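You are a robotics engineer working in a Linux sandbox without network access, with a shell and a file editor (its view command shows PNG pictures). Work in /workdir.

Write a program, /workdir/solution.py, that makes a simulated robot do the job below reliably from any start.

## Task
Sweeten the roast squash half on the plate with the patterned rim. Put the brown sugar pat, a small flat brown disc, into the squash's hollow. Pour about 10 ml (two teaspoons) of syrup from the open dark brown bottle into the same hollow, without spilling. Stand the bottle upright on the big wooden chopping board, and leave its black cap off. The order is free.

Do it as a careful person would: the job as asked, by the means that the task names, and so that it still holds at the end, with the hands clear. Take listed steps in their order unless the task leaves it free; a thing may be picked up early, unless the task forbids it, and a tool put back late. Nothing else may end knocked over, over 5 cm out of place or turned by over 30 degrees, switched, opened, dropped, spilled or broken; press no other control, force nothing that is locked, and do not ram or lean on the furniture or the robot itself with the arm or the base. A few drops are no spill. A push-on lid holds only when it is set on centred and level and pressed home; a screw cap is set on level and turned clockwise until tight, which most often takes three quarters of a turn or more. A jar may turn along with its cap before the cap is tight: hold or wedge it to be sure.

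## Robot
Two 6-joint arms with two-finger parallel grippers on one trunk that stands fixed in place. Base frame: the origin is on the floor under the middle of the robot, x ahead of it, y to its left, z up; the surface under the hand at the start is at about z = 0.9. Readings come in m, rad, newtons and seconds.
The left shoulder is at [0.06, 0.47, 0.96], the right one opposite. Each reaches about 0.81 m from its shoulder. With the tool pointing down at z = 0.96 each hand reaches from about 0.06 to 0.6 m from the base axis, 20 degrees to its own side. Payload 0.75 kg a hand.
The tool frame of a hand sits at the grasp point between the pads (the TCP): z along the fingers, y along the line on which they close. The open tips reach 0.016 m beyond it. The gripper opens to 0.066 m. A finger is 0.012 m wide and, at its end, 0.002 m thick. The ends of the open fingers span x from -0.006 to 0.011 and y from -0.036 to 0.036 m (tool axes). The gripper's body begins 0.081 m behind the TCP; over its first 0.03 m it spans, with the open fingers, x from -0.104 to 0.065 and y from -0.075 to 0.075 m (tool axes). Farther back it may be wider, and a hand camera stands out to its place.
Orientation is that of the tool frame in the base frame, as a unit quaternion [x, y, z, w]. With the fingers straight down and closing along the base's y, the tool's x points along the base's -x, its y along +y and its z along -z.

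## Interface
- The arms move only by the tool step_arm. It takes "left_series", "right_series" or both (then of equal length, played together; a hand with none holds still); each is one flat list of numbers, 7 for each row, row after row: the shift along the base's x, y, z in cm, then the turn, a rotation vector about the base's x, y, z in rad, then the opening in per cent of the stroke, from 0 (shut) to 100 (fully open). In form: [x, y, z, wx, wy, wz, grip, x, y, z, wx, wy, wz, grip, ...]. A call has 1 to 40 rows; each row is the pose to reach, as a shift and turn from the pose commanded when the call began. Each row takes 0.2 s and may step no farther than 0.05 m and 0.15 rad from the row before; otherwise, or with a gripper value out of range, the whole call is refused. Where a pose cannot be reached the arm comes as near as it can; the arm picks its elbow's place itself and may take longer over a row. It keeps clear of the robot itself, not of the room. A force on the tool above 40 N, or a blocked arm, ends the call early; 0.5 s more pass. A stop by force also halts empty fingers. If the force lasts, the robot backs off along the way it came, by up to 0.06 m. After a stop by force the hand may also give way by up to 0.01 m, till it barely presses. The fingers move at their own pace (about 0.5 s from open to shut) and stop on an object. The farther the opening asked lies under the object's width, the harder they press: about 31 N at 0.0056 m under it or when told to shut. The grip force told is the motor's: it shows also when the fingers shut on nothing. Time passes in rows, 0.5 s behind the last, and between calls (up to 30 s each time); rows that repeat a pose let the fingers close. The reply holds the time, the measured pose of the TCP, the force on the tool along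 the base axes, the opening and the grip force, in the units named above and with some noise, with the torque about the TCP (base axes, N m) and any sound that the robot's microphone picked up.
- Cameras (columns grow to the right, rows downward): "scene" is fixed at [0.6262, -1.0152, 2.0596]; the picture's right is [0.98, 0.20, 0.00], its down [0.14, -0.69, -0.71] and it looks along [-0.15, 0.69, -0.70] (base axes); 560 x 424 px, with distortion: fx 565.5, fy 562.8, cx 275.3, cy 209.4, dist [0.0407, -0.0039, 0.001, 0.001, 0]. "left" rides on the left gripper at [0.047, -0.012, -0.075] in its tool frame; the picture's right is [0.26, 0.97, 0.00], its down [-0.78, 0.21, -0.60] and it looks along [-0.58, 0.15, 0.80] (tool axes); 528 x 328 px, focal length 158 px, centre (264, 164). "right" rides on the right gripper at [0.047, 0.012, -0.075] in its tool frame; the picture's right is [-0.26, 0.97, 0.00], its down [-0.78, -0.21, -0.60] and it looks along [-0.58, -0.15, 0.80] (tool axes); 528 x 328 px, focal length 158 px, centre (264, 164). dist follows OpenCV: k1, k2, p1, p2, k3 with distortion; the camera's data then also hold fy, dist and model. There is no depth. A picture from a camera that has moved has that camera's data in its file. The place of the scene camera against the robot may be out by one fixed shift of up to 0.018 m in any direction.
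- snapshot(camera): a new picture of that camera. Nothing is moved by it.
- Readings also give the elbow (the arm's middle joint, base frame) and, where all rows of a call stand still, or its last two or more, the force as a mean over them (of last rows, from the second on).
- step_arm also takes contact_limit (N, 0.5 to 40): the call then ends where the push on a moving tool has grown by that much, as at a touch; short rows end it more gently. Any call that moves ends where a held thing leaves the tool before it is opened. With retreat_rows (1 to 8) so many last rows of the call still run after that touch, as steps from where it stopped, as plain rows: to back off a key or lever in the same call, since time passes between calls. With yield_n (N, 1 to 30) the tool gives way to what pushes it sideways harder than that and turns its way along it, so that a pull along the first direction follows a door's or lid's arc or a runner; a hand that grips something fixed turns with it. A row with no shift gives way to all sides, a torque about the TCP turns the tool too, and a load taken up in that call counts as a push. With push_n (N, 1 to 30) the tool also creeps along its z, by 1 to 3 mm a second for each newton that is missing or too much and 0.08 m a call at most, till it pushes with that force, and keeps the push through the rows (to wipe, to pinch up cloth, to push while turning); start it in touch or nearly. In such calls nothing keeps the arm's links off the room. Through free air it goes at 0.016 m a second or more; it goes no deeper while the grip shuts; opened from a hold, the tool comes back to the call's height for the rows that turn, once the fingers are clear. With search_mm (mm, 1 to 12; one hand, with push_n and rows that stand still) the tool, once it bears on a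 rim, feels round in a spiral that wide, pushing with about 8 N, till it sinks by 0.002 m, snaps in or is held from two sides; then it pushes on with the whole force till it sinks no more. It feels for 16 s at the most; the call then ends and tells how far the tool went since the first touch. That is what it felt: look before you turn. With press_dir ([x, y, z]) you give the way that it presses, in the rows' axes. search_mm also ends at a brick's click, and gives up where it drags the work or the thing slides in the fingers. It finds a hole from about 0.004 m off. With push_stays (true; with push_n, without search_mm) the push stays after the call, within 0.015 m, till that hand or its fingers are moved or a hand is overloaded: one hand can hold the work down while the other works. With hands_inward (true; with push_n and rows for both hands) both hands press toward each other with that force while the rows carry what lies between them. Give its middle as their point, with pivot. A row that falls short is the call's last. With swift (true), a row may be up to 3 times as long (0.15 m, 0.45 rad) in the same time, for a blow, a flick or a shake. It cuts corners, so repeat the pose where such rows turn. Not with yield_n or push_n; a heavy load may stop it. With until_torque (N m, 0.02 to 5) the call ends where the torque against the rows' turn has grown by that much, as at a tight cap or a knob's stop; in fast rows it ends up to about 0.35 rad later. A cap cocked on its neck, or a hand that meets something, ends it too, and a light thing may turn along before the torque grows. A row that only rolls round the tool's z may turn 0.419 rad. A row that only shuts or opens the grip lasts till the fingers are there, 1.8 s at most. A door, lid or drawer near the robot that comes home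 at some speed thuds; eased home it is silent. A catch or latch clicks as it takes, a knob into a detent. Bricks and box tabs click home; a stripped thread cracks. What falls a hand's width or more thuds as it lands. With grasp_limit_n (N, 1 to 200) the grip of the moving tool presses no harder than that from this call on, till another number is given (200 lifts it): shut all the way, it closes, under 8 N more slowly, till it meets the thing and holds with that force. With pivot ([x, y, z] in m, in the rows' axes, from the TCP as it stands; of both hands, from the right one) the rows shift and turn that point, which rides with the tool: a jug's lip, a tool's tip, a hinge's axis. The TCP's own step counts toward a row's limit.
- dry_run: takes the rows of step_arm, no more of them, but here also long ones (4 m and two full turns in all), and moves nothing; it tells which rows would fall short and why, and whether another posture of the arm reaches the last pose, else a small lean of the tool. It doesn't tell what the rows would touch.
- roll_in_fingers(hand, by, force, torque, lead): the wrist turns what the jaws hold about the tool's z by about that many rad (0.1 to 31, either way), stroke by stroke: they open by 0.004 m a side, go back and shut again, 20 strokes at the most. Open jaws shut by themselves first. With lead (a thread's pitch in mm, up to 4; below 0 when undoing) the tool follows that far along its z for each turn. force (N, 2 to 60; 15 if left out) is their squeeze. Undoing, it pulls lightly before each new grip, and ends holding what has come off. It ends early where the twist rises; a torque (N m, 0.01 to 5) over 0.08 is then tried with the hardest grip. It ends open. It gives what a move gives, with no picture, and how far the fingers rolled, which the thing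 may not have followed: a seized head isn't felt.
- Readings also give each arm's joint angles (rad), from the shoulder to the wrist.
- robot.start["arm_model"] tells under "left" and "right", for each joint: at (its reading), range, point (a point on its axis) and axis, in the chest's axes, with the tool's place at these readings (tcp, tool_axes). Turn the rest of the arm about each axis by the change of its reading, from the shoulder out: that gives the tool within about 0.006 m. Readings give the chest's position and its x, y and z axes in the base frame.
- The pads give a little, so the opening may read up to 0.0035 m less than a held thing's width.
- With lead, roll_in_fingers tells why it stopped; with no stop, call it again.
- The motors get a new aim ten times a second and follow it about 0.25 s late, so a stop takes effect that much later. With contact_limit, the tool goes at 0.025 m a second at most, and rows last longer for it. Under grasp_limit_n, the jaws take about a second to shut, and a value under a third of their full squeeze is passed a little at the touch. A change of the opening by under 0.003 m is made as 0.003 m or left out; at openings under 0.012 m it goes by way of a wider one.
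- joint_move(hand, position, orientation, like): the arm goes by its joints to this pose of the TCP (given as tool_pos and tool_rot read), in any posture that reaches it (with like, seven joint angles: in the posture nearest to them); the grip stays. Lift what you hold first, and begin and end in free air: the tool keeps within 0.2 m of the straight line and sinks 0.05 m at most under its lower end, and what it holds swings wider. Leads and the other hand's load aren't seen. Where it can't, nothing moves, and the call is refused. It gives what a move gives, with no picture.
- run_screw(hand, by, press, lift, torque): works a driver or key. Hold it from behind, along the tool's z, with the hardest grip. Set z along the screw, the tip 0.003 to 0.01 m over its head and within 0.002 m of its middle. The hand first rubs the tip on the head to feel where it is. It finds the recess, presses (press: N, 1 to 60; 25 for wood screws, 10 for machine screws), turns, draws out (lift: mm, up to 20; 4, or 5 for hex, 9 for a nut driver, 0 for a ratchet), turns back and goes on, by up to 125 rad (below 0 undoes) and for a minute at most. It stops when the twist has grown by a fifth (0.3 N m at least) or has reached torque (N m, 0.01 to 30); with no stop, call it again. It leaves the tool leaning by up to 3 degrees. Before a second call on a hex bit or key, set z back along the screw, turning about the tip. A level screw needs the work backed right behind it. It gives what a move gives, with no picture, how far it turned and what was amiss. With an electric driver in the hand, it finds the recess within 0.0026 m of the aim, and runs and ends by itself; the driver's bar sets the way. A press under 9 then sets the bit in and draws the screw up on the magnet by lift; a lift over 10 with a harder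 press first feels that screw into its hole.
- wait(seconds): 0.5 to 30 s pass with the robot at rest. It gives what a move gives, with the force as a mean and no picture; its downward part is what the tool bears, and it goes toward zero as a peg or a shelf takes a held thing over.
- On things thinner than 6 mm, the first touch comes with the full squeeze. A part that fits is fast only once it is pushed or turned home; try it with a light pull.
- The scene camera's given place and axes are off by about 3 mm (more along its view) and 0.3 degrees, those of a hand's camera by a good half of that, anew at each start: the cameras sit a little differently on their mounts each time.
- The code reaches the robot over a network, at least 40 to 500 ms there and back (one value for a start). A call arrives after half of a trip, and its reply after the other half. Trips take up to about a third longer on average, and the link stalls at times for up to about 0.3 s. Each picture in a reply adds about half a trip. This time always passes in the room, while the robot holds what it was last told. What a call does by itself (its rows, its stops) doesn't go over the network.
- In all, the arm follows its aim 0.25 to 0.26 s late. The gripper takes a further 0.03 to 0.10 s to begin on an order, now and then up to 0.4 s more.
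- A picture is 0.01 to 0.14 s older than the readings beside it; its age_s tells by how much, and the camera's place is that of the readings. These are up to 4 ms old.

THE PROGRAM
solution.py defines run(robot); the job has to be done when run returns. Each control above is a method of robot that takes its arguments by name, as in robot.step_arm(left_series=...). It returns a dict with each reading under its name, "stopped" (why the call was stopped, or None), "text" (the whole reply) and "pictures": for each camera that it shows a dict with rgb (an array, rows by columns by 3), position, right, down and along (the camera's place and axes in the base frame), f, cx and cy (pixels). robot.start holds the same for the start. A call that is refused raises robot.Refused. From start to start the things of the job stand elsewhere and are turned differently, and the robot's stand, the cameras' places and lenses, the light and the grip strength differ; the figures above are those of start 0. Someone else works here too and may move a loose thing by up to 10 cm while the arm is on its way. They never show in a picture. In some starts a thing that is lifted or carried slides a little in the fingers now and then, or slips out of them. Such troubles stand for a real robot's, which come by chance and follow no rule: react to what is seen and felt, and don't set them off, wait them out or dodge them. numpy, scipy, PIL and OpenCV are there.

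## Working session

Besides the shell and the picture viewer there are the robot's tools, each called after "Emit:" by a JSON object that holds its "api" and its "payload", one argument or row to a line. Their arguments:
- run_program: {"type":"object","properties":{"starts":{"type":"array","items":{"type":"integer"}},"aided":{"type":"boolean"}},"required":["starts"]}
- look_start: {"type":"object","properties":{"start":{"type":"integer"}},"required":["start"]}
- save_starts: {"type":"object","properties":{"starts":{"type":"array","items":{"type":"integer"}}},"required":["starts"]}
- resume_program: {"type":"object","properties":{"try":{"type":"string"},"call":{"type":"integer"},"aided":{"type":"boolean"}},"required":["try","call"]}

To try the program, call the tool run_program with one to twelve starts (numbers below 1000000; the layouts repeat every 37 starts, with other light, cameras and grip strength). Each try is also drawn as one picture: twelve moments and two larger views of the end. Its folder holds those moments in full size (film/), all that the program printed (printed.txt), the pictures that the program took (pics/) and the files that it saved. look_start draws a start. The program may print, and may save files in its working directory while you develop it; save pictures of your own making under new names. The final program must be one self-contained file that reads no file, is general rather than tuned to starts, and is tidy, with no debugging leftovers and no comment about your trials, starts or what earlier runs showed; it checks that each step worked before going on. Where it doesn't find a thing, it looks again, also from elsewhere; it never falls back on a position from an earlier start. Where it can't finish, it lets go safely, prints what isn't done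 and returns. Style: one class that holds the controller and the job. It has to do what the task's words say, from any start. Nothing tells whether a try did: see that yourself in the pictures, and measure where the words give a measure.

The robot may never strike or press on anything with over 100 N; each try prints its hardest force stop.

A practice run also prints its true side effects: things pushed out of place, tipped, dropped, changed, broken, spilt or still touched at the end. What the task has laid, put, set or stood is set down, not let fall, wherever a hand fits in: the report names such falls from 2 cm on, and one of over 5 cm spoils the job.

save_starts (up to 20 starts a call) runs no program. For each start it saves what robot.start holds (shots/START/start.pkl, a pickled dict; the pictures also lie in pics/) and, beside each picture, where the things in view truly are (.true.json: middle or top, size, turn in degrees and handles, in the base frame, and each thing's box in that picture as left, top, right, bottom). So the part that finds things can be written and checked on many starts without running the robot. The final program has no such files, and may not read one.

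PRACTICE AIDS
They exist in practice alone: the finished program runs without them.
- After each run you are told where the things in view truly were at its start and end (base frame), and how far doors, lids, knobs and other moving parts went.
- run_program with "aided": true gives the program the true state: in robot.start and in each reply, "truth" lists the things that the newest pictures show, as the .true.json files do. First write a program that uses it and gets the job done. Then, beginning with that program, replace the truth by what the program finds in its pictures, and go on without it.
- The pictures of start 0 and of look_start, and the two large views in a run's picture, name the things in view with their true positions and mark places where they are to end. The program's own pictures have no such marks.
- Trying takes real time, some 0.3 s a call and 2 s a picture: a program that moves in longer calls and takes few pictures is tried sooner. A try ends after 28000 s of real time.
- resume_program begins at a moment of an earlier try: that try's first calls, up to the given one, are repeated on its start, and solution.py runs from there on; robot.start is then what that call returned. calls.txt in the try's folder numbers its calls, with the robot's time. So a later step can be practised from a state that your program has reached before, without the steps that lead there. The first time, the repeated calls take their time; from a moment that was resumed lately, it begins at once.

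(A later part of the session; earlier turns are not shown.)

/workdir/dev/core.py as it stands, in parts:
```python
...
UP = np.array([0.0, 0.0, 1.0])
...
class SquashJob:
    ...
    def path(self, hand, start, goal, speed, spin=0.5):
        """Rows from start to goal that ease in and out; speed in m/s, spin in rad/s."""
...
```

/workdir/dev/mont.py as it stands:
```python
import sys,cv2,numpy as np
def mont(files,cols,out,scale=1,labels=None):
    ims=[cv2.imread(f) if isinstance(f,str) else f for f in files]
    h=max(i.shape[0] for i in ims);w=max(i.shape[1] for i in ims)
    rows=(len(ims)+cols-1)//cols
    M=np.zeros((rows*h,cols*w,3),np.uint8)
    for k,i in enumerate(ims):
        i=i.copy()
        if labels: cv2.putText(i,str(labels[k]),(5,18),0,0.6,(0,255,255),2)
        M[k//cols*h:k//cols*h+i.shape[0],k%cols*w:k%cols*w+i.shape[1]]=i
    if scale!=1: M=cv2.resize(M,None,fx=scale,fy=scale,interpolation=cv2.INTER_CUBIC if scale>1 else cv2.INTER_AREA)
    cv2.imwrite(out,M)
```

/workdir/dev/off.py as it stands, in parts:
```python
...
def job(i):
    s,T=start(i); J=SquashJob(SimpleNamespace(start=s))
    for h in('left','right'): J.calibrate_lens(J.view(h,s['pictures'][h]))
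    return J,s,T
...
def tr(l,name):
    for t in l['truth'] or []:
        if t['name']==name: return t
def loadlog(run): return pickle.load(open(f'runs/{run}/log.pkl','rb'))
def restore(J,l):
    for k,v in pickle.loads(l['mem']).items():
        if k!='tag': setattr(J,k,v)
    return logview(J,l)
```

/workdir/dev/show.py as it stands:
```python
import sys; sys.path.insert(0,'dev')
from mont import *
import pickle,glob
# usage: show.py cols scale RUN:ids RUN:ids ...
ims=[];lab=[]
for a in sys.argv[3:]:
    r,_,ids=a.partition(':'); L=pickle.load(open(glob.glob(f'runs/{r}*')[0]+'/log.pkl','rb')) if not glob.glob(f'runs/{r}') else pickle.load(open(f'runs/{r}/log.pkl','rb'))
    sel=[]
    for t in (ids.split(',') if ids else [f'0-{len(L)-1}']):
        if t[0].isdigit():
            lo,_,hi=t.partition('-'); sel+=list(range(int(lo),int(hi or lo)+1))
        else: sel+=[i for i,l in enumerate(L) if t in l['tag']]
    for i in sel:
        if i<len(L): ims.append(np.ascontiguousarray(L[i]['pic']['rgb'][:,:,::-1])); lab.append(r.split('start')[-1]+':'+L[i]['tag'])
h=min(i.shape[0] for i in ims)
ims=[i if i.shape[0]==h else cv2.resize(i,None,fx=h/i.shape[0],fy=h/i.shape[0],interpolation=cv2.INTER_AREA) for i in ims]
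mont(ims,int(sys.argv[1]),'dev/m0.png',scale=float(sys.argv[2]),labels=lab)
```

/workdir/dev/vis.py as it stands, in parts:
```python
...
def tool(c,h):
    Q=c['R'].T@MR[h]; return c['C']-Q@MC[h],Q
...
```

```bash
cd /workdir && for s in 76 77; do echo == $s; grep -v "down\|hollow\|straddle" runs/054_start$s/notes.txt | cut -c1-170 | tail -42; done; grep -H "TROUBLE\|PERT" runs/054_*/notes.txt | cut -c1-150
```

```text
== 76
[154.5 c108 p43] pour 78.2668 0.0928
[154.5 c109 p44] held 0.7959 39 [ 0.0749 -0.0011  0.0281] [-0.8739  0.0059 -0.486 ]
[158.7 c111 p45] pour 79.8968 -0.016
[158.7 c112 p46] held 0.7547 40 [0.0735 0.001  0.0293] [-0.8692 -0.0104 -0.4943]
[162.8 c114 p47] pour 81.5635 -0.0037
[162.8 c115 p48] held 0.7451 38 [0.074  0.0002 0.0289] [-0.8704 -0.005  -0.4922]
[167.3 c117 p49] pour 83.2233 -0.0672
[167.3 c118 p50] held 0.7255 37 [0.0739 0.0003 0.029 ] [-0.87   -0.0048 -0.493 ]
[171.7 c120 p51] pour 84.89 0.036
[171.7 c121 p52] held 0.74 37 [0.074  0.0002 0.0288] [-0.8708 -0.0036 -0.4915]
[176.2 c123 p53] pour 86.499 -0.1564
[176.2 c124 p54] held 0.7451 38 [ 0.0742 -0.0001  0.0287] [-0.8711 -0.001  -0.491 ]
[180.5 c126 p55] pour 88.1657 0.0917
[180.5 c127 p56] held 0.75 39 [0.0744 0.     0.0285] [-0.8724 -0.0009 -0.4888]
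[184.9 c129 p57] pour 89.6939 -0.1105
[184.9 c130 p58] held 0.6731 35 [0.0742 0.0002 0.0288] [-0.8712 -0.0022 -0.4909]
[189.3 c132 p59] pour 91.3605 0.5561
[189.3 c133 p60] held 0.74 37 [0.0746 0.0004 0.0279] [-0.8712 -0.0047 -0.4908]
[193.5 c135 p61] pour 92.655 2.4223
[193.5 c136 p62] held 0.7255 37 [0.0745 0.0006 0.028 ] [-0.871  -0.0051 -0.4913]
[197.8 c138 p63] pour 93.2797 4.3799
[197.8 c139 p64] held 0.6923 36 [0.074  0.0009 0.0284] [-0.8694 -0.0075 -0.494 ]
[202.1 c141 p65] pour 93.8534 6.327
[202.1 c142 p66] held 0.7143 35 [0.0744 0.0005 0.0281] [-0.8707 -0.0046 -0.4917]
[206.1 c144 p67] pour 94.4329 8.4099
[206.1 c145 p68] held 0.66 33 [0.074  0.0004 0.0285] [-0.869  -0.005  -0.4948]
[210.3 c147 p69] pour 94.1784 9.8007
[210.3 c148 p70] held 0.725 29 [0.0761 0.0007 0.0259] [-0.8599 -0.0042 -0.5104]
[210.3 c149 p71] poured 9.5956
[234.0 c157 p72] boardspot [0.696 0.486 0.938] 0.104 0.1744 0.6362
[239.8 c160 p73] held 0.2653 13 [0.0756 0.0017 0.0148] [-0.9198 -0.0213 -0.3918]
[239.8 c160 p73] TROUBLE put_bottle_away ['the bottle slipped in the fingers']
[246.0 c164 p74] boardspot [0.696 0.486 0.938] 0.104 0.1744 0.6362
[249.1 c167 p75] held 0.137 10 [ 0.0497 -0.0005  0.0131] [-0.9998  0.0189 -0.0026]
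[249.1 c167 p75] TROUBLE put_bottle_away ['the bottle slipped in the fingers']
[255.2 c171 p76] boardspot [0.696 0.486 0.938] 0.104 0.1744 0.6362
[258.5 c174 p77] held 0.1806 13 [ 0.0515 -0.0001  0.0093] [-0.9984  0.024   0.0508]
[258.5 c174 p77] TROUBLE put_bottle_away ['the bottle slipped in the fingers']
[269.6 c180 p78] held 0.25 19 [0.0544 0.0002 0.004 ] [-0.9951  0.0344  0.092 ]
[269.6 c180 p78] TROUBLE finish ['the bottle slipped in the fingers']
[277.9 c186 p79] held 0.1918 14 [0.0545 0.0011 0.0034] [-0.9941  0.0122  0.1073]
[277.9 c186 p79] TROUBLE finish ['the bottle slipped in the fingers']
== 77
[198.6 c123 p46] pour 78.1673 -0.0406
[198.6 c124 p47] held 0.7419 46 [0.0545 0.0029 0.0202] [-0.8298 -0.0445 -0.5562]
[203.9 c126 p48] pour 79.793 -0.0731
[203.9 c127 p49] held 0.5862 34 [0.0606 0.001  0.0166] [-0.846  -0.0216 -0.5328]
[209.2 c129 p50] pour 81.4597 -0.1098
[209.2 c130 p51] held 0.6296 34 [0.0597 0.002  0.0177] [-0.8312 -0.0367 -0.5547]
[214.3 c132 p52] pour 83.1263 0.1329
[214.3 c133 p53] held 0.5833 35 [ 0.0622 -0.0018  0.0149] [-0.8699  0.0102 -0.4931]
[219.6 c135 p54] pour 84.6575 0.1781
[219.6 c136 p55] held 0.6066 37 [ 0.0626 -0.0012  0.0143] [-0.8761  0.0094 -0.482 ]
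[225.0 c138 p56] pour 86.2989 0.1103
[225.0 c139 p57] held 0.5345 31 [0.0609 0.0007 0.0164] [-0.8494 -0.0161 -0.5274]
[230.1 c141 p58] pour 87.9656 -0.0445
[230.1 c142 p59] held 0.5246 32 [ 0.0625 -0.0009  0.0143] [-0.8765  0.0069 -0.4813]
[235.5 c144 p60] pour 89.6322 -0.1276
[235.5 c145 p61] held 0.5902 36 [ 0.0624 -0.0006  0.0144] [-0.8741  0.003  -0.4856]
[240.6 c147 p62] pour 91.2989 0.2619
[240.6 c148 p63] held 0.6552 38 [0.0606 0.0012 0.0166] [-0.8454 -0.0235 -0.5336]
[245.5 c150 p64] pour 92.7481 1.6471
[245.5 c151 p65] held 0.5246 32 [ 0.0625 -0.0007  0.0142] [-0.8775  0.0057 -0.4796]
[250.6 c153 p66] pour 93.6413 3.5058
[250.6 c154 p67] held 0.6552 38 [0.0607 0.001  0.0165] [-0.847  -0.0213 -0.531 ]
[255.6 c156 p68] pour 94.2703 5.514
[255.6 c157 p69] held 0.6552 38 [0.0607 0.001  0.0165] [-0.8473 -0.021  -0.5306]
[260.7 c159 p70] pour 94.8157 6.9939
[260.7 c160 p71] held 0.6897 40 [0.0606 0.0011 0.0166] [-0.8453 -0.0229 -0.5337]
[265.6 c162 p72] pour 95.656 9.4755
[265.6 c163 p73] held 0.6552 38 [0.0606 0.0013 0.0166] [-0.8446 -0.0247 -0.5348]
[265.6 c164 p74] poured 9.4751
[290.9 c172 p75] boardspot [0.68  0.258 0.938] 0.0408 0.1119 0.6552
[297.4 c176 p76] held 0.25 17 [ 0.0682 -0.0005  0.0072] [-0.9391  0.0025 -0.3436]
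[297.4 c176 p76] TROUBLE put_bottle_away ['the bottle slipped in the fingers']
[304.5 c180 p77] boardspot [0.68  0.258 0.938] 0.0408 0.1119 0.6552
[308.7 c183 p78] held 0.2836 19 [0.0693 0.0004 0.0053] [-0.9484 -0.0102 -0.3167]
[308.7 c183 p78] TROUBLE put_bottle_away ['the bottle slipped in the fingers']
[315.7 c187 p79] boardspot [0.68  0.258 0.938] 0.0408 0.1119 0.6552
[319.5 c190 p80] held 0.2687 18 [0.0693 0.0005 0.0053] [-0.9484 -0.011  -0.3168]
[319.5 c190 p80] TROUBLE put_bottle_away ['the bottle slipped in the fingers']
[331.2 c196 p81] held 0.209 14 [ 0.0212  0.0005 -0.0095] [-0.9978  0.0049 -0.0658]
[331.2 c196 p81] TROUBLE finish ['the bottle slipped in the fingers']
[341.0 c202 p82] held 0.1806 13 [ 0.0733 -0.0005 -0.025 ] [-0.988   0.0133  0.1536]
[341.0 c202 p82] TROUBLE finish ['the bottle slipped in the fingers']
runs/054_start74/notes.txt:[0.0 c0 p-1] PERT ["{'pat': np.int64(3), 'bottle': np.int64(1), 'plate': 1}"]
runs/054_start74/notes.txt:[4.3 c3 p2] PERT pat [-0.098  -0.0198  0.    ]
runs/054_start74/notes.txt:[4.3 c4 p3] PERT plate [-0.099  -0.0139  0.    ]
runs/054_start74/notes.txt:[15.9 c8 p5] TROUBLE add_pat ['the sugar pat was lost from sight']
runs/054_start74/notes.txt:[30.2 c19 p7] TROUBLE add_pat ['the sugar pat was lost from sight']
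runs/054_start74/notes.txt:[43.9 c29 p9] TROUBLE add_pat ['the sugar pat was lost from sight']
runs/054_start74/notes.txt:[97.1 c75 p22] PERT bottle [-0.0425  0.0905  0.    ]
runs/054_start74/notes.txt:[128.1 c104 p33] TROUBLE add_syrup ["the squash's hollow was not found"]
runs/054_start75/notes.txt:[0.0 c0 p-1] PERT ["{'pat': np.int64(3), 'bottle': np.int64(2), 'plate': 1}"]
runs/054_start75/notes.txt:[7.2 c5 p3] PERT pat [-0.0429 -0.0903  0.    ]
runs/054_start75/notes.txt:[7.2 c6 p4] PERT plate [ 0.036  -0.0933  0.    ]
runs/054_start75/notes.txt:[76.2 c61 p22] PERT bottle [-0.049   0.0872  0.    ]
runs/054_start76/notes.txt:[0.0 c0 p-1] PERT ["{'pat': np.int64(1), 'bottle': np.int64(1), 'plate': 1}"]
runs/054_start76/notes.txt:[4.4 c3 p2] PERT pat [ 0.0535 -0.0845 -0.    ]
runs/054_start76/notes.txt:[4.4 c4 p3] PERT plate [0.0605 0.0796 0.    ]
runs/054_start76/notes.txt:[42.4 c30 p11] TROUBLE add_pat ['the squash was lost from sight']
runs/054_start76/notes.txt:[57.6 c41 p15] TROUBLE add_pat ['the squash was lost from sight']
runs/054_start76/notes.txt:[90.5 c67 p23] PERT bottle [-0.0693  0.0721  0.    ]
runs/054_start76/notes.txt:[239.8 c160 p73] TROUBLE put_bottle_away ['the bottle slipped in the fingers']
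runs/054_start76/notes.txt:[249.1 c167 p75] TROUBLE put_bottle_away ['the bottle slipped in the fingers']
runs/054_start76/notes.txt:[258.5 c174 p77] TROUBLE put_bottle_away ['the bottle slipped in the fingers']
runs/054_start76/notes.txt:[269.6 c180 p78] TROUBLE finish ['the bottle slipped in the fingers']
runs/054_start76/notes.txt:[277.9 c186 p79] TROUBLE finish ['the bottle slipped in the fingers']
runs/054_start77/notes.txt:[0.0 c0 p-1] PERT ["{'pat': np.int64(3), 'bottle': np.int64(1), 'plate': 1}"]
runs/054_start77/notes.txt:[7.3 c5 p3] PERT pat [-0.0843 -0.0538  0.    ]
runs/054_start77/notes.txt:[7.3 c6 p4] PERT plate [-0.0116  0.0993  0.    ]
runs/054_start77/notes.txt:[19.2 c10 p6] TROUBLE add_pat ['the sugar pat was lost from sight']
runs/054_start77/notes.txt:[37.8 c22 p9] TROUBLE add_pat ['the sugar pat was lost from sight']
runs/054_start77/notes.txt:[57.4 c35 p12] TROUBLE add_pat ['the sugar pat was lost from sight']
runs/054_start77/notes.txt:[120.6 c80 p25] PERT bottle [-0.0993 -0.0115  0.    ]
runs/054_start77/notes.txt:[297.4 c176 p76] TROUBLE put_bottle_away ['the bottle slipped in the fingers']
runs/054_start77/notes.txt:[308.7 c183 p78] TROUBLE put_bottle_away ['the bottle slipped in the fingers']
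runs/054_start77/notes.txt:[319.5 c190 p80] TROUBLE put_bottle_away ['the bottle slipped in the fingers']
runs/054_start77/notes.txt:[331.2 c196 p81] TROUBLE finish ['the bottle slipped in the fingers']
runs/054_start77/notes.txt:[341.0 c202 p82] TROUBLE finish ['the bottle slipped in the fingers']
runs/054_start78/notes.txt:[0.0 c0 p-1] PERT ["{'pat': np.int64(2), 'bottle': np.int64(1), 'plate': 1}"]
runs/054_start78/notes.txt:[4.5 c3 p2] PERT pat [-0.0338 -0.0941  0.    ]
runs/054_start78/notes.txt:[4.5 c4 p3] PERT plate [ 0.0863 -0.0505 -0.    ]
runs/054_start78/notes.txt:[41.5 c32 p12] TROUBLE add_pat ['the squash was lost from sight']
runs/054_start78/notes.txt:[87.5 c67 p23] PERT bottle [0.0326 0.0945 0.    ]
runs/054_start78/notes.txt:[91.5 c69 p24] TROUBLE add_syrup ['the bottle was lost from sight']
runs/054_start79/notes.txt:[0.0 c0 p-1] PERT ["{'pat': np.int64(3), 'bottle': np.int64(1), 'plate': 1}"]
runs/054_start79/notes.txt:[4.0 c3 p2] PERT pat [-0.0831 -0.0556  0.    ]
runs/054_start79/notes.txt:[4.0 c4 p3] PERT plate [-0.0346 -0.0938  0.    ]
runs/054_start79/notes.txt:[15.4 c8 p5] TROUBLE add_pat ['the sugar pat was lost from sight']
runs/054_start79/notes.txt:[27.6 c19 p7] TROUBLE add_pat ['the sugar pat was lost from sight']
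runs/054_start79/notes.txt:[40.7 c31 p9] TROUBLE add_pat ['the sugar pat was lost from sight']
runs/054_start79/notes.txt:[96.8 c83 p21] PERT bottle [-0.0969 -0.0247  0.    ]
```

```bash
cd /workdir && python3 dev/show.py 3 1 054_start76:70,73,75,78 054_start77:73,76,78,81,30; grep "held \|bottle " runs/054_start76/notes.txt | head -14 | cut -c1-170; echo;  grep "held \|bottle " runs/054_start77/notes.txt | head -14 | cut -c1-170
```

```text
[90.5 c67 p23] PERT bottle [-0.0693  0.0721  0.    ]
[94.7 c69 p24] bottle 0 [0.4916 0.2179 0.8918] [-0.086   0.069   0.0125] 0.0233 [-1.2259 -0.2851  0.    ]
[99.1 c72 p25] bottle 1 [0.4869 0.2104 0.8991] [ 0.003   0.0061 -0.0086] 0.0068 [-1.1547 -1.7007  0.    ]
[101.8 c74 p26] bottle 2 [0.4851 0.2129 0.8987] [ 0.0023 -0.0034 -0.0007] 0.0017 [-0.8016 -0.6303  0.    ]
[103.7 c76 p27] bottle 3 [0.4849 0.2131 0.8987] [-0.0005 -0.002  -0.0002] 0.002 [-0.8709 -0.0742  0.    ]
[105.3 c78 p28] bottle 4 [0.4841 0.214  0.8992] [ 0.001  -0.0028 -0.0001] 0.0018 [-0.8393 -0.0768  0.    ]
[111.3 c82 p29] held 0.8077 42 [0.0734 0.0002 0.0295] [-0.869  -0.0085 -0.4947]
[121.8 c87 p31] held 0.8269 43 [ 0.0738 -0.      0.0292] [-0.8697  0.0011 -0.4936]
[127.1 c90 p32] held 0.7647 39 [ 0.074  -0.0003  0.029 ] [-0.8708  0.0037 -0.4915]
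[133.4 c94 p34] held 0.74 37 [ 0.0749 -0.0011  0.0282] [-0.8733  0.0082 -0.487 ]
[137.3 c97 p36] held 0.8462 44 [0.074  0.0002 0.029 ] [-0.8707 -0.0009 -0.4917]
[141.3 c100 p38] held 0.8627 44 [ 0.0745 -0.0011  0.0285] [-0.8721  0.0073 -0.4892]
[145.7 c103 p40] held 0.8367 41 [ 0.075  -0.0011  0.028 ] [-0.8739  0.0062 -0.486 ]
[149.8 c106 p42] held 0.78 39 [0.074  0.0004 0.0289] [-0.8708 -0.007  -0.4915]

[120.6 c80 p25] PERT bottle [-0.0993 -0.0115  0.    ]
[127.8 c82 p26] bottle 0 [0.3836 0.1199 0.8874] [-0.0753 -0.005   0.0199] 0.0664 [1.816  0.2548 0.    ]
[130.4 c84 p27] bottle 0 [0.3872 0.1147 0.8906] [-0.0079  0.0057 -0.0106] 0.0019 [ 2.8343 -0.219   0.    ]
[134.5 c87 p28] bottle 1 [0.3876 0.1097 0.8954] [ 0.0001  0.0038 -0.0043] 0.0028 [ 2.5097 -1.4766  0.    ]
[138.8 c90 p29] bottle 2 [0.3862 0.1119 0.896 ] [ 0.0003 -0.0045 -0.0014] 0.0028 [ 2.5568 -0.4432  0.    ]
[142.2 c92 p30] bottle 3 [0.3852 0.1115 0.8966] [-0.0002 -0.0008 -0.0018] 0.0007 [ 2.624  -0.6306  0.    ]
[145.0 c94 p31] bottle 4 [0.3838 0.1117 0.8962] [ 0.002  -0.0006  0.001 ] 0.0011 [ 3.0156 -1.0131  0.    ]
[151.1 c98 p32] held 0.5143 36 [ 0.0515 -0.0003  0.0154] [-0.8894 -0.0038 -0.457 ]
[161.6 c103 p34] held 0.7183 51 [ 0.0493 -0.0006  0.0182] [-0.8616  0.0147 -0.5074]
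[165.9 c105 p35] held 0.6806 49 [ 0.0505 -0.0004  0.0166] [-0.8731  0.0152 -0.4873]
[172.2 c109 p37] held 0.6944 50 [ 0.0501 -0.0002  0.0172] [-0.8695  0.0115 -0.4937]
[177.7 c112 p39] held 0.6528 47 [ 0.0502 -0.0001  0.017 ] [-0.8713  0.0089 -0.4906]
[183.1 c115 p41] held 0.662 47 [ 0.0503 -0.      0.0169] [-0.8715  0.0078 -0.4903]
[188.1 c118 p43] held 0.697 46 [0.0527 0.0025 0.0157] [-0.8692 -0.0544 -0.4914]
```

View /workdir/dev/m0.png

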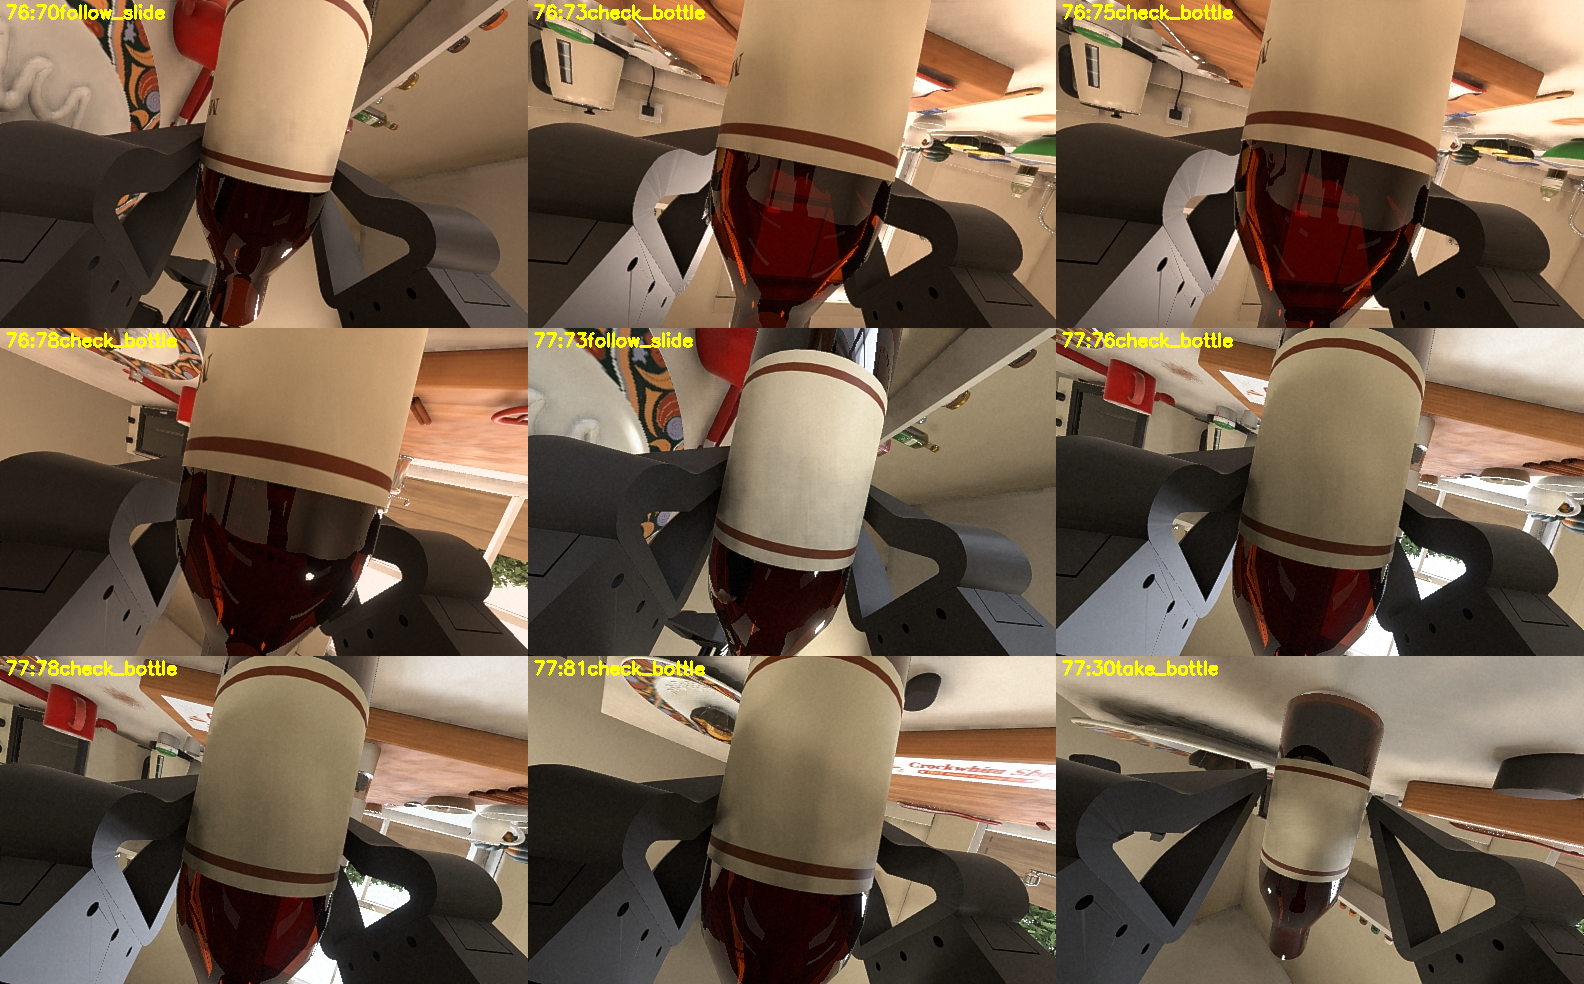

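```bash
cd /workdir && cat > dev/hb.py <<'E'
import sys; sys.path.insert(0,'dev')
from off import *
for run in sys.argv[1:]:
    L=loadlog(run); J=job(0)[0]
    first=True
    for l in L:
        if l['cam']!='left' or l['last']['left_gripper_width']>0.06: continue
        t=tr(l,'maple syrup bottle')
        if first: print(t); first=False
        v=restore(J,l)
        if t: print(l['tag'],l['call'],np.round(v.tool.T@(np.array(t['centre'])-v.tcp),4),{k:t[k] for k in t if k in('tilt_deg','tilt','leans','turn_deg')},np.round(v.tool.T@UP,2),l['last']['left_gripper_width'],l['last']['left_grasp_force'])
E
python3 dev/hb.py 054_start76 054_start77 | cut -c1-420 | awk 'NR<6 || NR%2==0 || /check/'
```

```text
{'name': 'maple syrup bottle', 'centre': [0.482, 0.219, 0.992], 'size': [0.056, 0.056, 0.15], 'yaw': -7.0, 'tilt': 0, 'foot_top_z': [0.917, 1.068]}
29check_bottle 82 [ 0.0075  0.0039 -0.0105] {'tilt': 0} [-0.87 -0.   -0.49] 0.051 32.8
31check_bottle 87 [ 0.0131  0.0006 -0.0105] {'tilt': 41} [-0.71  0.65 -0.26] 0.051 32.8
32check_bottle 90 [ 0.0145  0.0012 -0.0103] {'tilt': 52} [-0.64  0.77 -0.06] 0.051 33.0
34follow_slide 94 [ 0.0149  0.0012 -0.0105] {'tilt': 58} [-0.56  0.83 -0.07] 0.051 33.3
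36follow_slide 97 [ 0.0145  0.0006 -0.0097] {'tilt': 59} [-0.53  0.85 -0.07] 0.051 32.8
40follow_slide 103 [ 0.0154  0.0003 -0.0097] {'tilt': 62} [-0.47  0.88 -0.08] 0.051 33.2
44follow_slide 109 [ 0.0141 -0.0004 -0.0103] {'tilt': 66} [-0.41  0.91 -0.08] 0.051 32.7
48follow_slide 115 [ 0.0142 -0.0004 -0.0104] {'tilt': 69} [-0.34  0.94 -0.1 ] 0.051 32.9
52follow_slide 121 [ 0.0144 -0.0007 -0.0099] {'tilt': 72} [-0.27  0.96 -0.11] 0.051 32.8
56follow_slide 127 [ 0.0144 -0.0015 -0.0102] {'tilt': 76} [-0.2   0.97 -0.11] 0.051 32.9
60follow_slide 133 [ 0.015  -0.0011 -0.0108] {'tilt': 79} [-0.15  0.98 -0.1 ] 0.0507 31.5
64follow_slide 139 [ 0.0149 -0.0019 -0.0107] {'tilt': 81} [-0.11  0.99 -0.09] 0.0507 31.7
68follow_slide 145 [ 0.0149 -0.002  -0.0107] {'tilt': 82} [-0.09  0.99 -0.08] 0.0507 31.8
73check_bottle 160 [ 0.0224  0.0033 -0.024 ] {'tilt': 9} [-0.88  0.01 -0.47] 0.0463 31.3
75check_bottle 167 [ 0.0249  0.0038 -0.0263] {'tilt': 9} [-0.87  0.   -0.49] 0.046 30.9
77check_bottle 174 [ 0.0273  0.0035 -0.0284] {'tilt': 6} [-0.87  0.01 -0.49] 0.045 27.9
78check_bottle 180 [ 0.0265  0.0012 -0.0284] {'tilt': 7} [-0.88  0.   -0.48] 0.045 28.2
79check_bottle 186 [ 0.0268  0.0014 -0.0281] {'tilt': 6} [-0.87  0.   -0.49] 0.045 28.0
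32check_bottle 98 [-0.0182 -0.0048 -0.0229] {'tilt': 1} [-0.88 -0.   -0.48] 0.0508 21.6
34check_bottle 103 [-0.0207 -0.0049 -0.0248] {'tilt': 42} [-0.72  0.66 -0.22] 0.0508 21.9
35check_bottle 105 [-0.0206 -0.004  -0.0247] {'tilt': 54} [-0.63  0.77 -0.06] 0.0508 22.0
39follow_slide 112 [-0.0219 -0.0031 -0.0249] {'tilt': 61} [-0.52  0.85 -0.06] 0.0508 21.8
43follow_slide 118 [-0.0192 -0.0029 -0.0264] {'tilt': 67} [-0.46  0.88 -0.08] 0.0506 21.4
47follow_slide 124 [-0.0147 -0.0027 -0.0267] {'tilt': 66} [-0.49  0.87 -0.06] 0.0506 20.5
51follow_slide 130 [-0.0098 -0.0018 -0.0291] {'tilt': 68} [-0.43  0.9  -0.05] 0.0491 22.0
55follow_slide 136 [-0.01   -0.0014 -0.029 ] {'tilt': 71} [-0.37  0.93 -0.06] 0.0491 22.5
59follow_slide 142 [-0.0107 -0.0005 -0.0294] {'tilt': 74} [-0.3   0.95 -0.06] 0.0491 22.5
63follow_slide 148 [-0.0099  0.0006 -0.0293] {'tilt': 77} [-0.22  0.97 -0.08] 0.0491 22.9
67follow_slide 154 [-0.0097  0.0012 -0.0294] {'tilt': 80} [-0.17  0.98 -0.08] 0.0491 22.9
71follow_slide 160 [-0.0101  0.0015 -0.0298] {'tilt': 80} [-0.16  0.98 -0.08] 0.0491 22.9
76check_bottle 176 [ 0.0015 -0.0019 -0.0309] {'tilt': 6} [-0.84 -0.04 -0.55] 0.0482 21.2
78check_bottle 183 [ 0.0017 -0.0024 -0.0311] {'tilt': 6} [-0.84 -0.05 -0.55] 0.0482 20.6
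80check_bottle 190 [ 0.0013 -0.0015 -0.0308] {'tilt': 6} [-0.84 -0.05 -0.55] 0.0482 20.1
81check_bottle 196 [ 0.0034 -0.0038 -0.032 ] {'tilt': 8} [-0.85 -0.05 -0.53] 0.0475 23.7
82check_bottle 202 [ 0.0035 -0.0033 -0.0323] {'tilt': 7} [-0.84 -0.04 -0.55] 0.0475 23.2
```

```bash
cd /workdir && cat > dev/hb2.py <<'E'
import sys; sys.path.insert(0,'dev')
from off import *
import glob
J=job(0)[0]
for r in sorted(sum([glob.glob(f'runs/{a}_*') for a in sys.argv[1:]],[])):
    try: L=pickle.load(open(r+'/log.pkl','rb'))
    except Exception: continue
    out=[];prev=None;w=None
    for l in L:
        if l['cam']!='left': continue
        t=tr(l,'maple syrup bottle')
        if not t or not ('take_bottle' in l['tag'] or l['last']['left_gripper_width']<0.06): continue
        try: v=restore(J,l)
        except Exception: continue
        c=v.tool.T@(np.array(t['centre'])-v.tcp)
        c=np.array([c@[0.883,0,0.469],c@[0.469,0,-0.883]])*1000   # down, deeper
        if 'take_bottle' in l['tag']: prev=c; out=[]; continue
        if prev is None: prev=c
        if w is None: out.append(f"F{l['last']['left_grasp_force']:.0f}")
        w=l['last']['left_gripper_width']
        if np.linalg.norm(c-prev)>5: out.append(f"{l['tag'][:7]}:({c[0]-prev[0]:.0f},{c[1]-prev[1]:.0f})w{w*1000:.1f}t{t['tilt']}"); prev=c
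    if w: print(r[5:],' '.join(out),f"end w{w*1000:.1f}")
E
python3 dev/hb2.py 03[0-9] 04[0-9] 05[0-9] | cut -c1-250
```

```text
030_start12 F24 23check:(2,5)w50.8t1 25check:(-6,-0)w50.6t44 59check:(10,3)w50.6t3 end w50.6
030_start19 F24 24check:(-9,-1)w51.8t47 25check:(-6,-3)w51.8t61 65check:(16,7)w51.8t0 end w51.6
030_start3 F23 22check:(-4,4)w52.4t43 55check:(8,5)w50.7t4 end w50.7
033_start1 F22 90check:(12,10)w50.6t7 end w50.6
033_start2 F33 37check:(6,3)w51.8t42 66check:(-5,-2)w51.8t3 end w51.8
033_start4 F34 end w52.2
033_start6 F22 end w51.6
033_start7 F31 50check:(-5,0)w52.4t44 81check:(6,0)w52.1t0 end w52.1
033_start8 F20 24check:(-8,0)w52.2t40 55check:(7,6)w52.2t5 end w52.2
036_start10 F33 26check:(10,3)w51.3t42 68check:(-8,-4)w51.3t2 end w51.3
036_start11 F28 23check:(6,3)w52.2t54 54check:(-6,-0)w52.2t1 55check:(7,9)w50.4t3 end w50.4
036_start14 F33 23check:(5,1)w51.6t42 end w50.4
036_start15 F33 23check:(10,4)w52.3t43 61check:(-10,-8)w52.3t3 end w52.3
036_start16 F33 end w51.7
036_start9 F33 23check:(11,4)w52.1t41 50check:(-9,-2)w52.1t4 end w52.1
037_start16 F33 end w52.0
040_start10 F33 24check:(10,3)w51.3t41 66check:(-9,-2)w51.3t2 end w51.3
040_start15 F33 27check:(10,3)w51.1t42 38follo:(5,1)w51.1t65 65check:(-15,-9)w51.1t3 end w51.1
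040_start16 F33 end w51.7
040_start17 F34 33check:(5,3)w51.7t44 end w51.3
040_start18 F33 23check:(-6,-2)w51.5t55 62check:(6,0)w51.2t2 end w51.2
041_start17 F33 24check:(5,3)w51.7t44 39follo:(6,1)w51.7t68 62check:(-10,-6)w51.7t3 end w51.7
041_start37 F33 25check:(10,3)w51.0t42 34follo:(5,2)w51.0t64 65check:(-14,-6)w51.0t2 end w51.0
041_start38 F33 35check:(33,1)w51.8t0 end w51.4
041_start39 F32 22check:(5,4)w51.5t42 60check:(2,6)w49.7t6 end w49.2
041_start40 F32 35check:(-2,5)w51.8t42 75check:(5,3)w51.2t3 end w51.2
041_start41 F33 52follo:(3,7)w50.5t70 68follo:(2,4)w49.5t79 76check:(2,5)w48.3t2 end w48.3
052_start41 F30 24check:(4,6)w50.7t45 62check:(7,5)w49.5t3 end w49.5
052_start42 F21 23check:(22,5)w52.1t42 24check:(5,3)w52.1t56 44follo:(5,1)w52.1t72 63check:(-31,-10)w52.1t2 end w52.1
052_start43 F24 47follo:(5,2)w51.3t76 end w51.3
052_start44 F33 22check:(-5,0)w52.4t43 60check:(6,1)w52.4t1 end w52.4
052_start45 F20 27check:(-5,-0)w52.4t55 47follo:(-5,0)w51.3t74 62check:(17,10)w50.7t5 end w50.7
052_start55 F22 26check:(-6,-1)w51.6t54 65check:(5,0)w51.6t4 end w51.6
053_start46 F33 23check:(11,3)w52.1t40 61check:(-9,-2)w52.1t2 end w52.1
053_start47 F33 28check:(10,4)w51.7t40 64check:(-8,-3)w51.3t3 end w51.3
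053_start48 F22 24check:(5,3)w52.1t41 end w52.0
053_start49 F33 38follo:(-5,1)w51.7t64 65check:(11,8)w50.5t3 end w50.5
053_start50 F31 34check:(-11,3)w50.8t45 37follo:(-4,-3)w50.8t60 72check:(18,9)w50.5t3 end w50.5
053_start51 F33 23check:(6,3)w51.8t42 59check:(-4,-4)w51.4t1 end w51.4
053_start52 F24 24check:(9,4)w51.4t42 37follo:(5,1)w51.4t66 62check:(-16,-9)w51.3t5 end w51.3
053_start53 F33 29follo:(2,5)w50.4t59 end w50.4
053_start54 F25 24check:(5,3)w52.5t43 35follo:(5,1)w52.3t65 60check:(-11,-5)w52.3t5 end w52.3
053_start56 F31 23check:(-10,-1)w52.3t42 30follo:(-5,-3)w52.3t62 59check:(15,6)w52.3t1 end w52.3
054_start74 F28 37check:(11,4)w52.7t42 44follo:(5,3)w52.1t62 68follo:(1,5)w51.5t83 75check:(-12,-4)w50.5t5 end w50.5
054_start75 F23 32check:(2,6)w50.7t42 64check:(6,5)w49.8t3 65check:(5,6)w48.6t2 end w48.6
054_start76 F33 29check:(28,3)w51.0t0 31check:(5,3)w51.0t41 70follo:(2,6)w49.7t82 73check:(-0,11)w46.3t9 77check:(2,6)w45.0t6 end w45.0
054_start77 F22 34check:(-2,5)w50.8t42 45follo:(4,5)w50.6t68 49follo:(3,5)w49.1t66 76check:(10,6)w48.2t6 end w47.5
054_start78 F22 end w50.8
054_start79 F33 31check:(20,5)w52.1t41 32check:(6,2)w52.1t55 56follo:(5,2)w52.1t76 69check:(-31,-11)w51.8t0 end w51.8
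```

```bash
cd /workdir && cat dev/ed.py dev/vis.py; cat > dev/mkheld.py <<'E'
import sys; sys.path.insert(0,'dev')
from off import *
import glob
S=[]
for r in sorted(sum([glob.glob(f'runs/{a}_*') for a in ('036','040','041','052','053','054')],[])):
    try: L=pickle.load(open(r+'/log.pkl','rb'))
    except Exception: continue
    H=[l for l in L if l['cam']=='left' and l['last']['left_gripper_width']<0.06]
    k=0
    for l in H:
        if 'follow' in l['tag']:
            k+=1
            if k%9!=8: continue
        l=dict(l); l['run']=r[5:]; S.append(l)
pickle.dump(S,open('dev/held.pkl','wb')); print(len(S))
E
python3 dev/mkheld.py
```

```text
import re
def sub_method(name,new,path='dev/core.py'):
    """Replace method `name` (with decorators) by `new`."""
    s=open(path).read()
    m=re.search(r'(    @\w+\n)?    def '+name+r'\(.*?(?=\n\n    (?:def |@|# ---)|\n\n\n|\Z)',s,re.S)
    assert m,name
    new=new.strip('\n')
    s=s[:m.start()]+new+s[m.end():] if new else s[:m.start()]+s[m.end()+2:]
    open(path,'w').write(s)
def add_after(name,new,path='dev/core.py'):
    s=open(path).read()
    m=re.search(r'(    @\w+\n)?    def '+name+r'\(.*?(?=\n\n    (?:def |@|# ---)|\n\n\n|\Z)',s,re.S)
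    assert m,name
    open(path,'w').write(s[:m.end()]+'\n\n'+new.strip('\n')+s[m.end():])
def rep(a,b,path='dev/core.py'):
    s=open(path).read(); assert s.count(a)==1,(s.count(a),a); open(path,'w').write(s.replace(a,b))
import numpy as np, cv2, pickle, json
from scipy.spatial.transform import Rotation as Rot
from scipy.optimize import least_squares
MC={'left':np.array([0.047,-0.0124,-0.0755]),'right':np.array([0.047,0.0124,-0.0755])}
MR={'left':np.array([[0.2555,0.9668,0],[-0.7763,0.205,-0.596],[-0.5762,0.1525,0.803]]),'right':np.array([[-0.2555,0.9668,0],[-0.7763,-0.205,-0.596],[-0.5762,-0.1525,0.803]])}
def cam(pic):
    c=dict(pic); R=np.array([pic['right'],pic['down'],pic['along']]); u,_,v=np.linalg.svd(R); c['R']=u@v; c['C']=np.array(pic['position']); return c
def proj(c,P):
    q=(np.asarray(P)-c['C'])@c['R'].T; z=np.maximum(q[...,2],1e-3); x=q[...,0]/z; y=q[...,1]/z
    if c.get('dist') is not None:
        k1,k2,p1,p2,k3=c['dist']; r=x*x+y*y; g=1+r*(k1+r*(k2+r*k3))
        x,y=x*g+2*p1*x*y+p2*(r+2*x*x),y*g+p1*(r+2*y*y)+2*p2*x*y
    return np.stack([c['f']*x+c['cx']-0.5,c.get('fy',c['f'])*y+c['cy']-0.5],-1)
def samp(im,uv):
    uv=np.asarray(uv,np.float32); sh=uv.shape[:-1]; uv=uv.reshape(sh[0],-1,2)
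    o=cv2.remap(im,uv[...,0],uv[...,1],cv2.INTER_LINEAR,borderMode=cv2.BORDER_REPLICATE); return o.reshape(sh+im.shape[2:])
def fmask(h,shape=(328,528)):
    m=np.zeros(shape,np.uint8)
    for P in [[(0,100),(75,116),(214,110),(215,130),(95,328),(0,328)],[(308,152),(315,138),(430,195),(490,205),(528,240),(528,328),(345,328)]]:
        P=np.array(P); 
        if h=='right': P[:,0]=527-P[:,0]
        cv2.fillPoly(m,[P],1)
    return cv2.dilate(m,np.ones((11,11)))
def moved(c,x,piv):
    Q=Rot.from_rotvec(x[3:6]).as_matrix(); d=dict(c); d['C']=piv+Q@(c['C']-piv)+x[:3]; d['R']=c['R']@Q.T; return d
def tool(c,h):
    Q=c['R'].T@MR[h]; return c['C']-Q@MC[h],Q
def search(F,uv,n,pol,reach):
    s=np.arange(-reach-1,reach+1.01,0.5); v=samp(F,uv[:,None]+s[None,:,None]*n[:,None])
    g=(v[:,4:]-v[:,:-4])*pol[:,None]; g=np.where(pol[:,None]==0,abs(v[:,4:]-v[:,:-4]),g); s=s[2:-2]
    k=np.clip(np.argmax(g*np.exp(-0.3*(s/reach)**2),1),1,len(s)-2); i=np.arange(len(k))
    a,b,c=g[i,k-1],g[i,k],g[i,k+1]; d=np.clip(0.5*(a-c)/np.minimum(a-2*b+c,-1e-6),-1,1)
    return s[k]+0.5*d,b
def circ(o,r,n=120):
    a=np.arange(n)*2*np.pi/n; return np.asarray(o)+r*np.c_[np.cos(a),np.sin(a),0*a]
def normals(uv,uv2):
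    t=np.roll(uv,-1,0)-np.roll(uv,1,0); n=np.c_[t[:,1],-t[:,0]]; n/=np.linalg.norm(n,axis=1)[:,None]+1e-9
    return n*np.sign(((uv2-uv)*n).sum(1))[:,None]
def ok(uv,mask):
    h,w=mask.shape; i=(uv[:,0]>3)&(uv[:,0]<w-4)&(uv[:,1]>3)&(uv[:,1]<h-4)
    return i&(mask[np.clip(uv[:,1],0,h-1).astype(int),np.clip(uv[:,0],0,w-1).astype(int)]==0)
def draw(rgb,pts,k=3):
    im=cv2.resize(rgb[:,:,::-1],None,fx=k,fy=k,interpolation=cv2.INTER_CUBIC)
    for P,col in pts:
        for u,v in P:
            if abs(u)<3000 and abs(v)<3000: cv2.circle(im,(int(round((u+0.5)*k-0.5)),int(round((v+0.5)*k-0.5))),1,col,-1)
    return im
272
```

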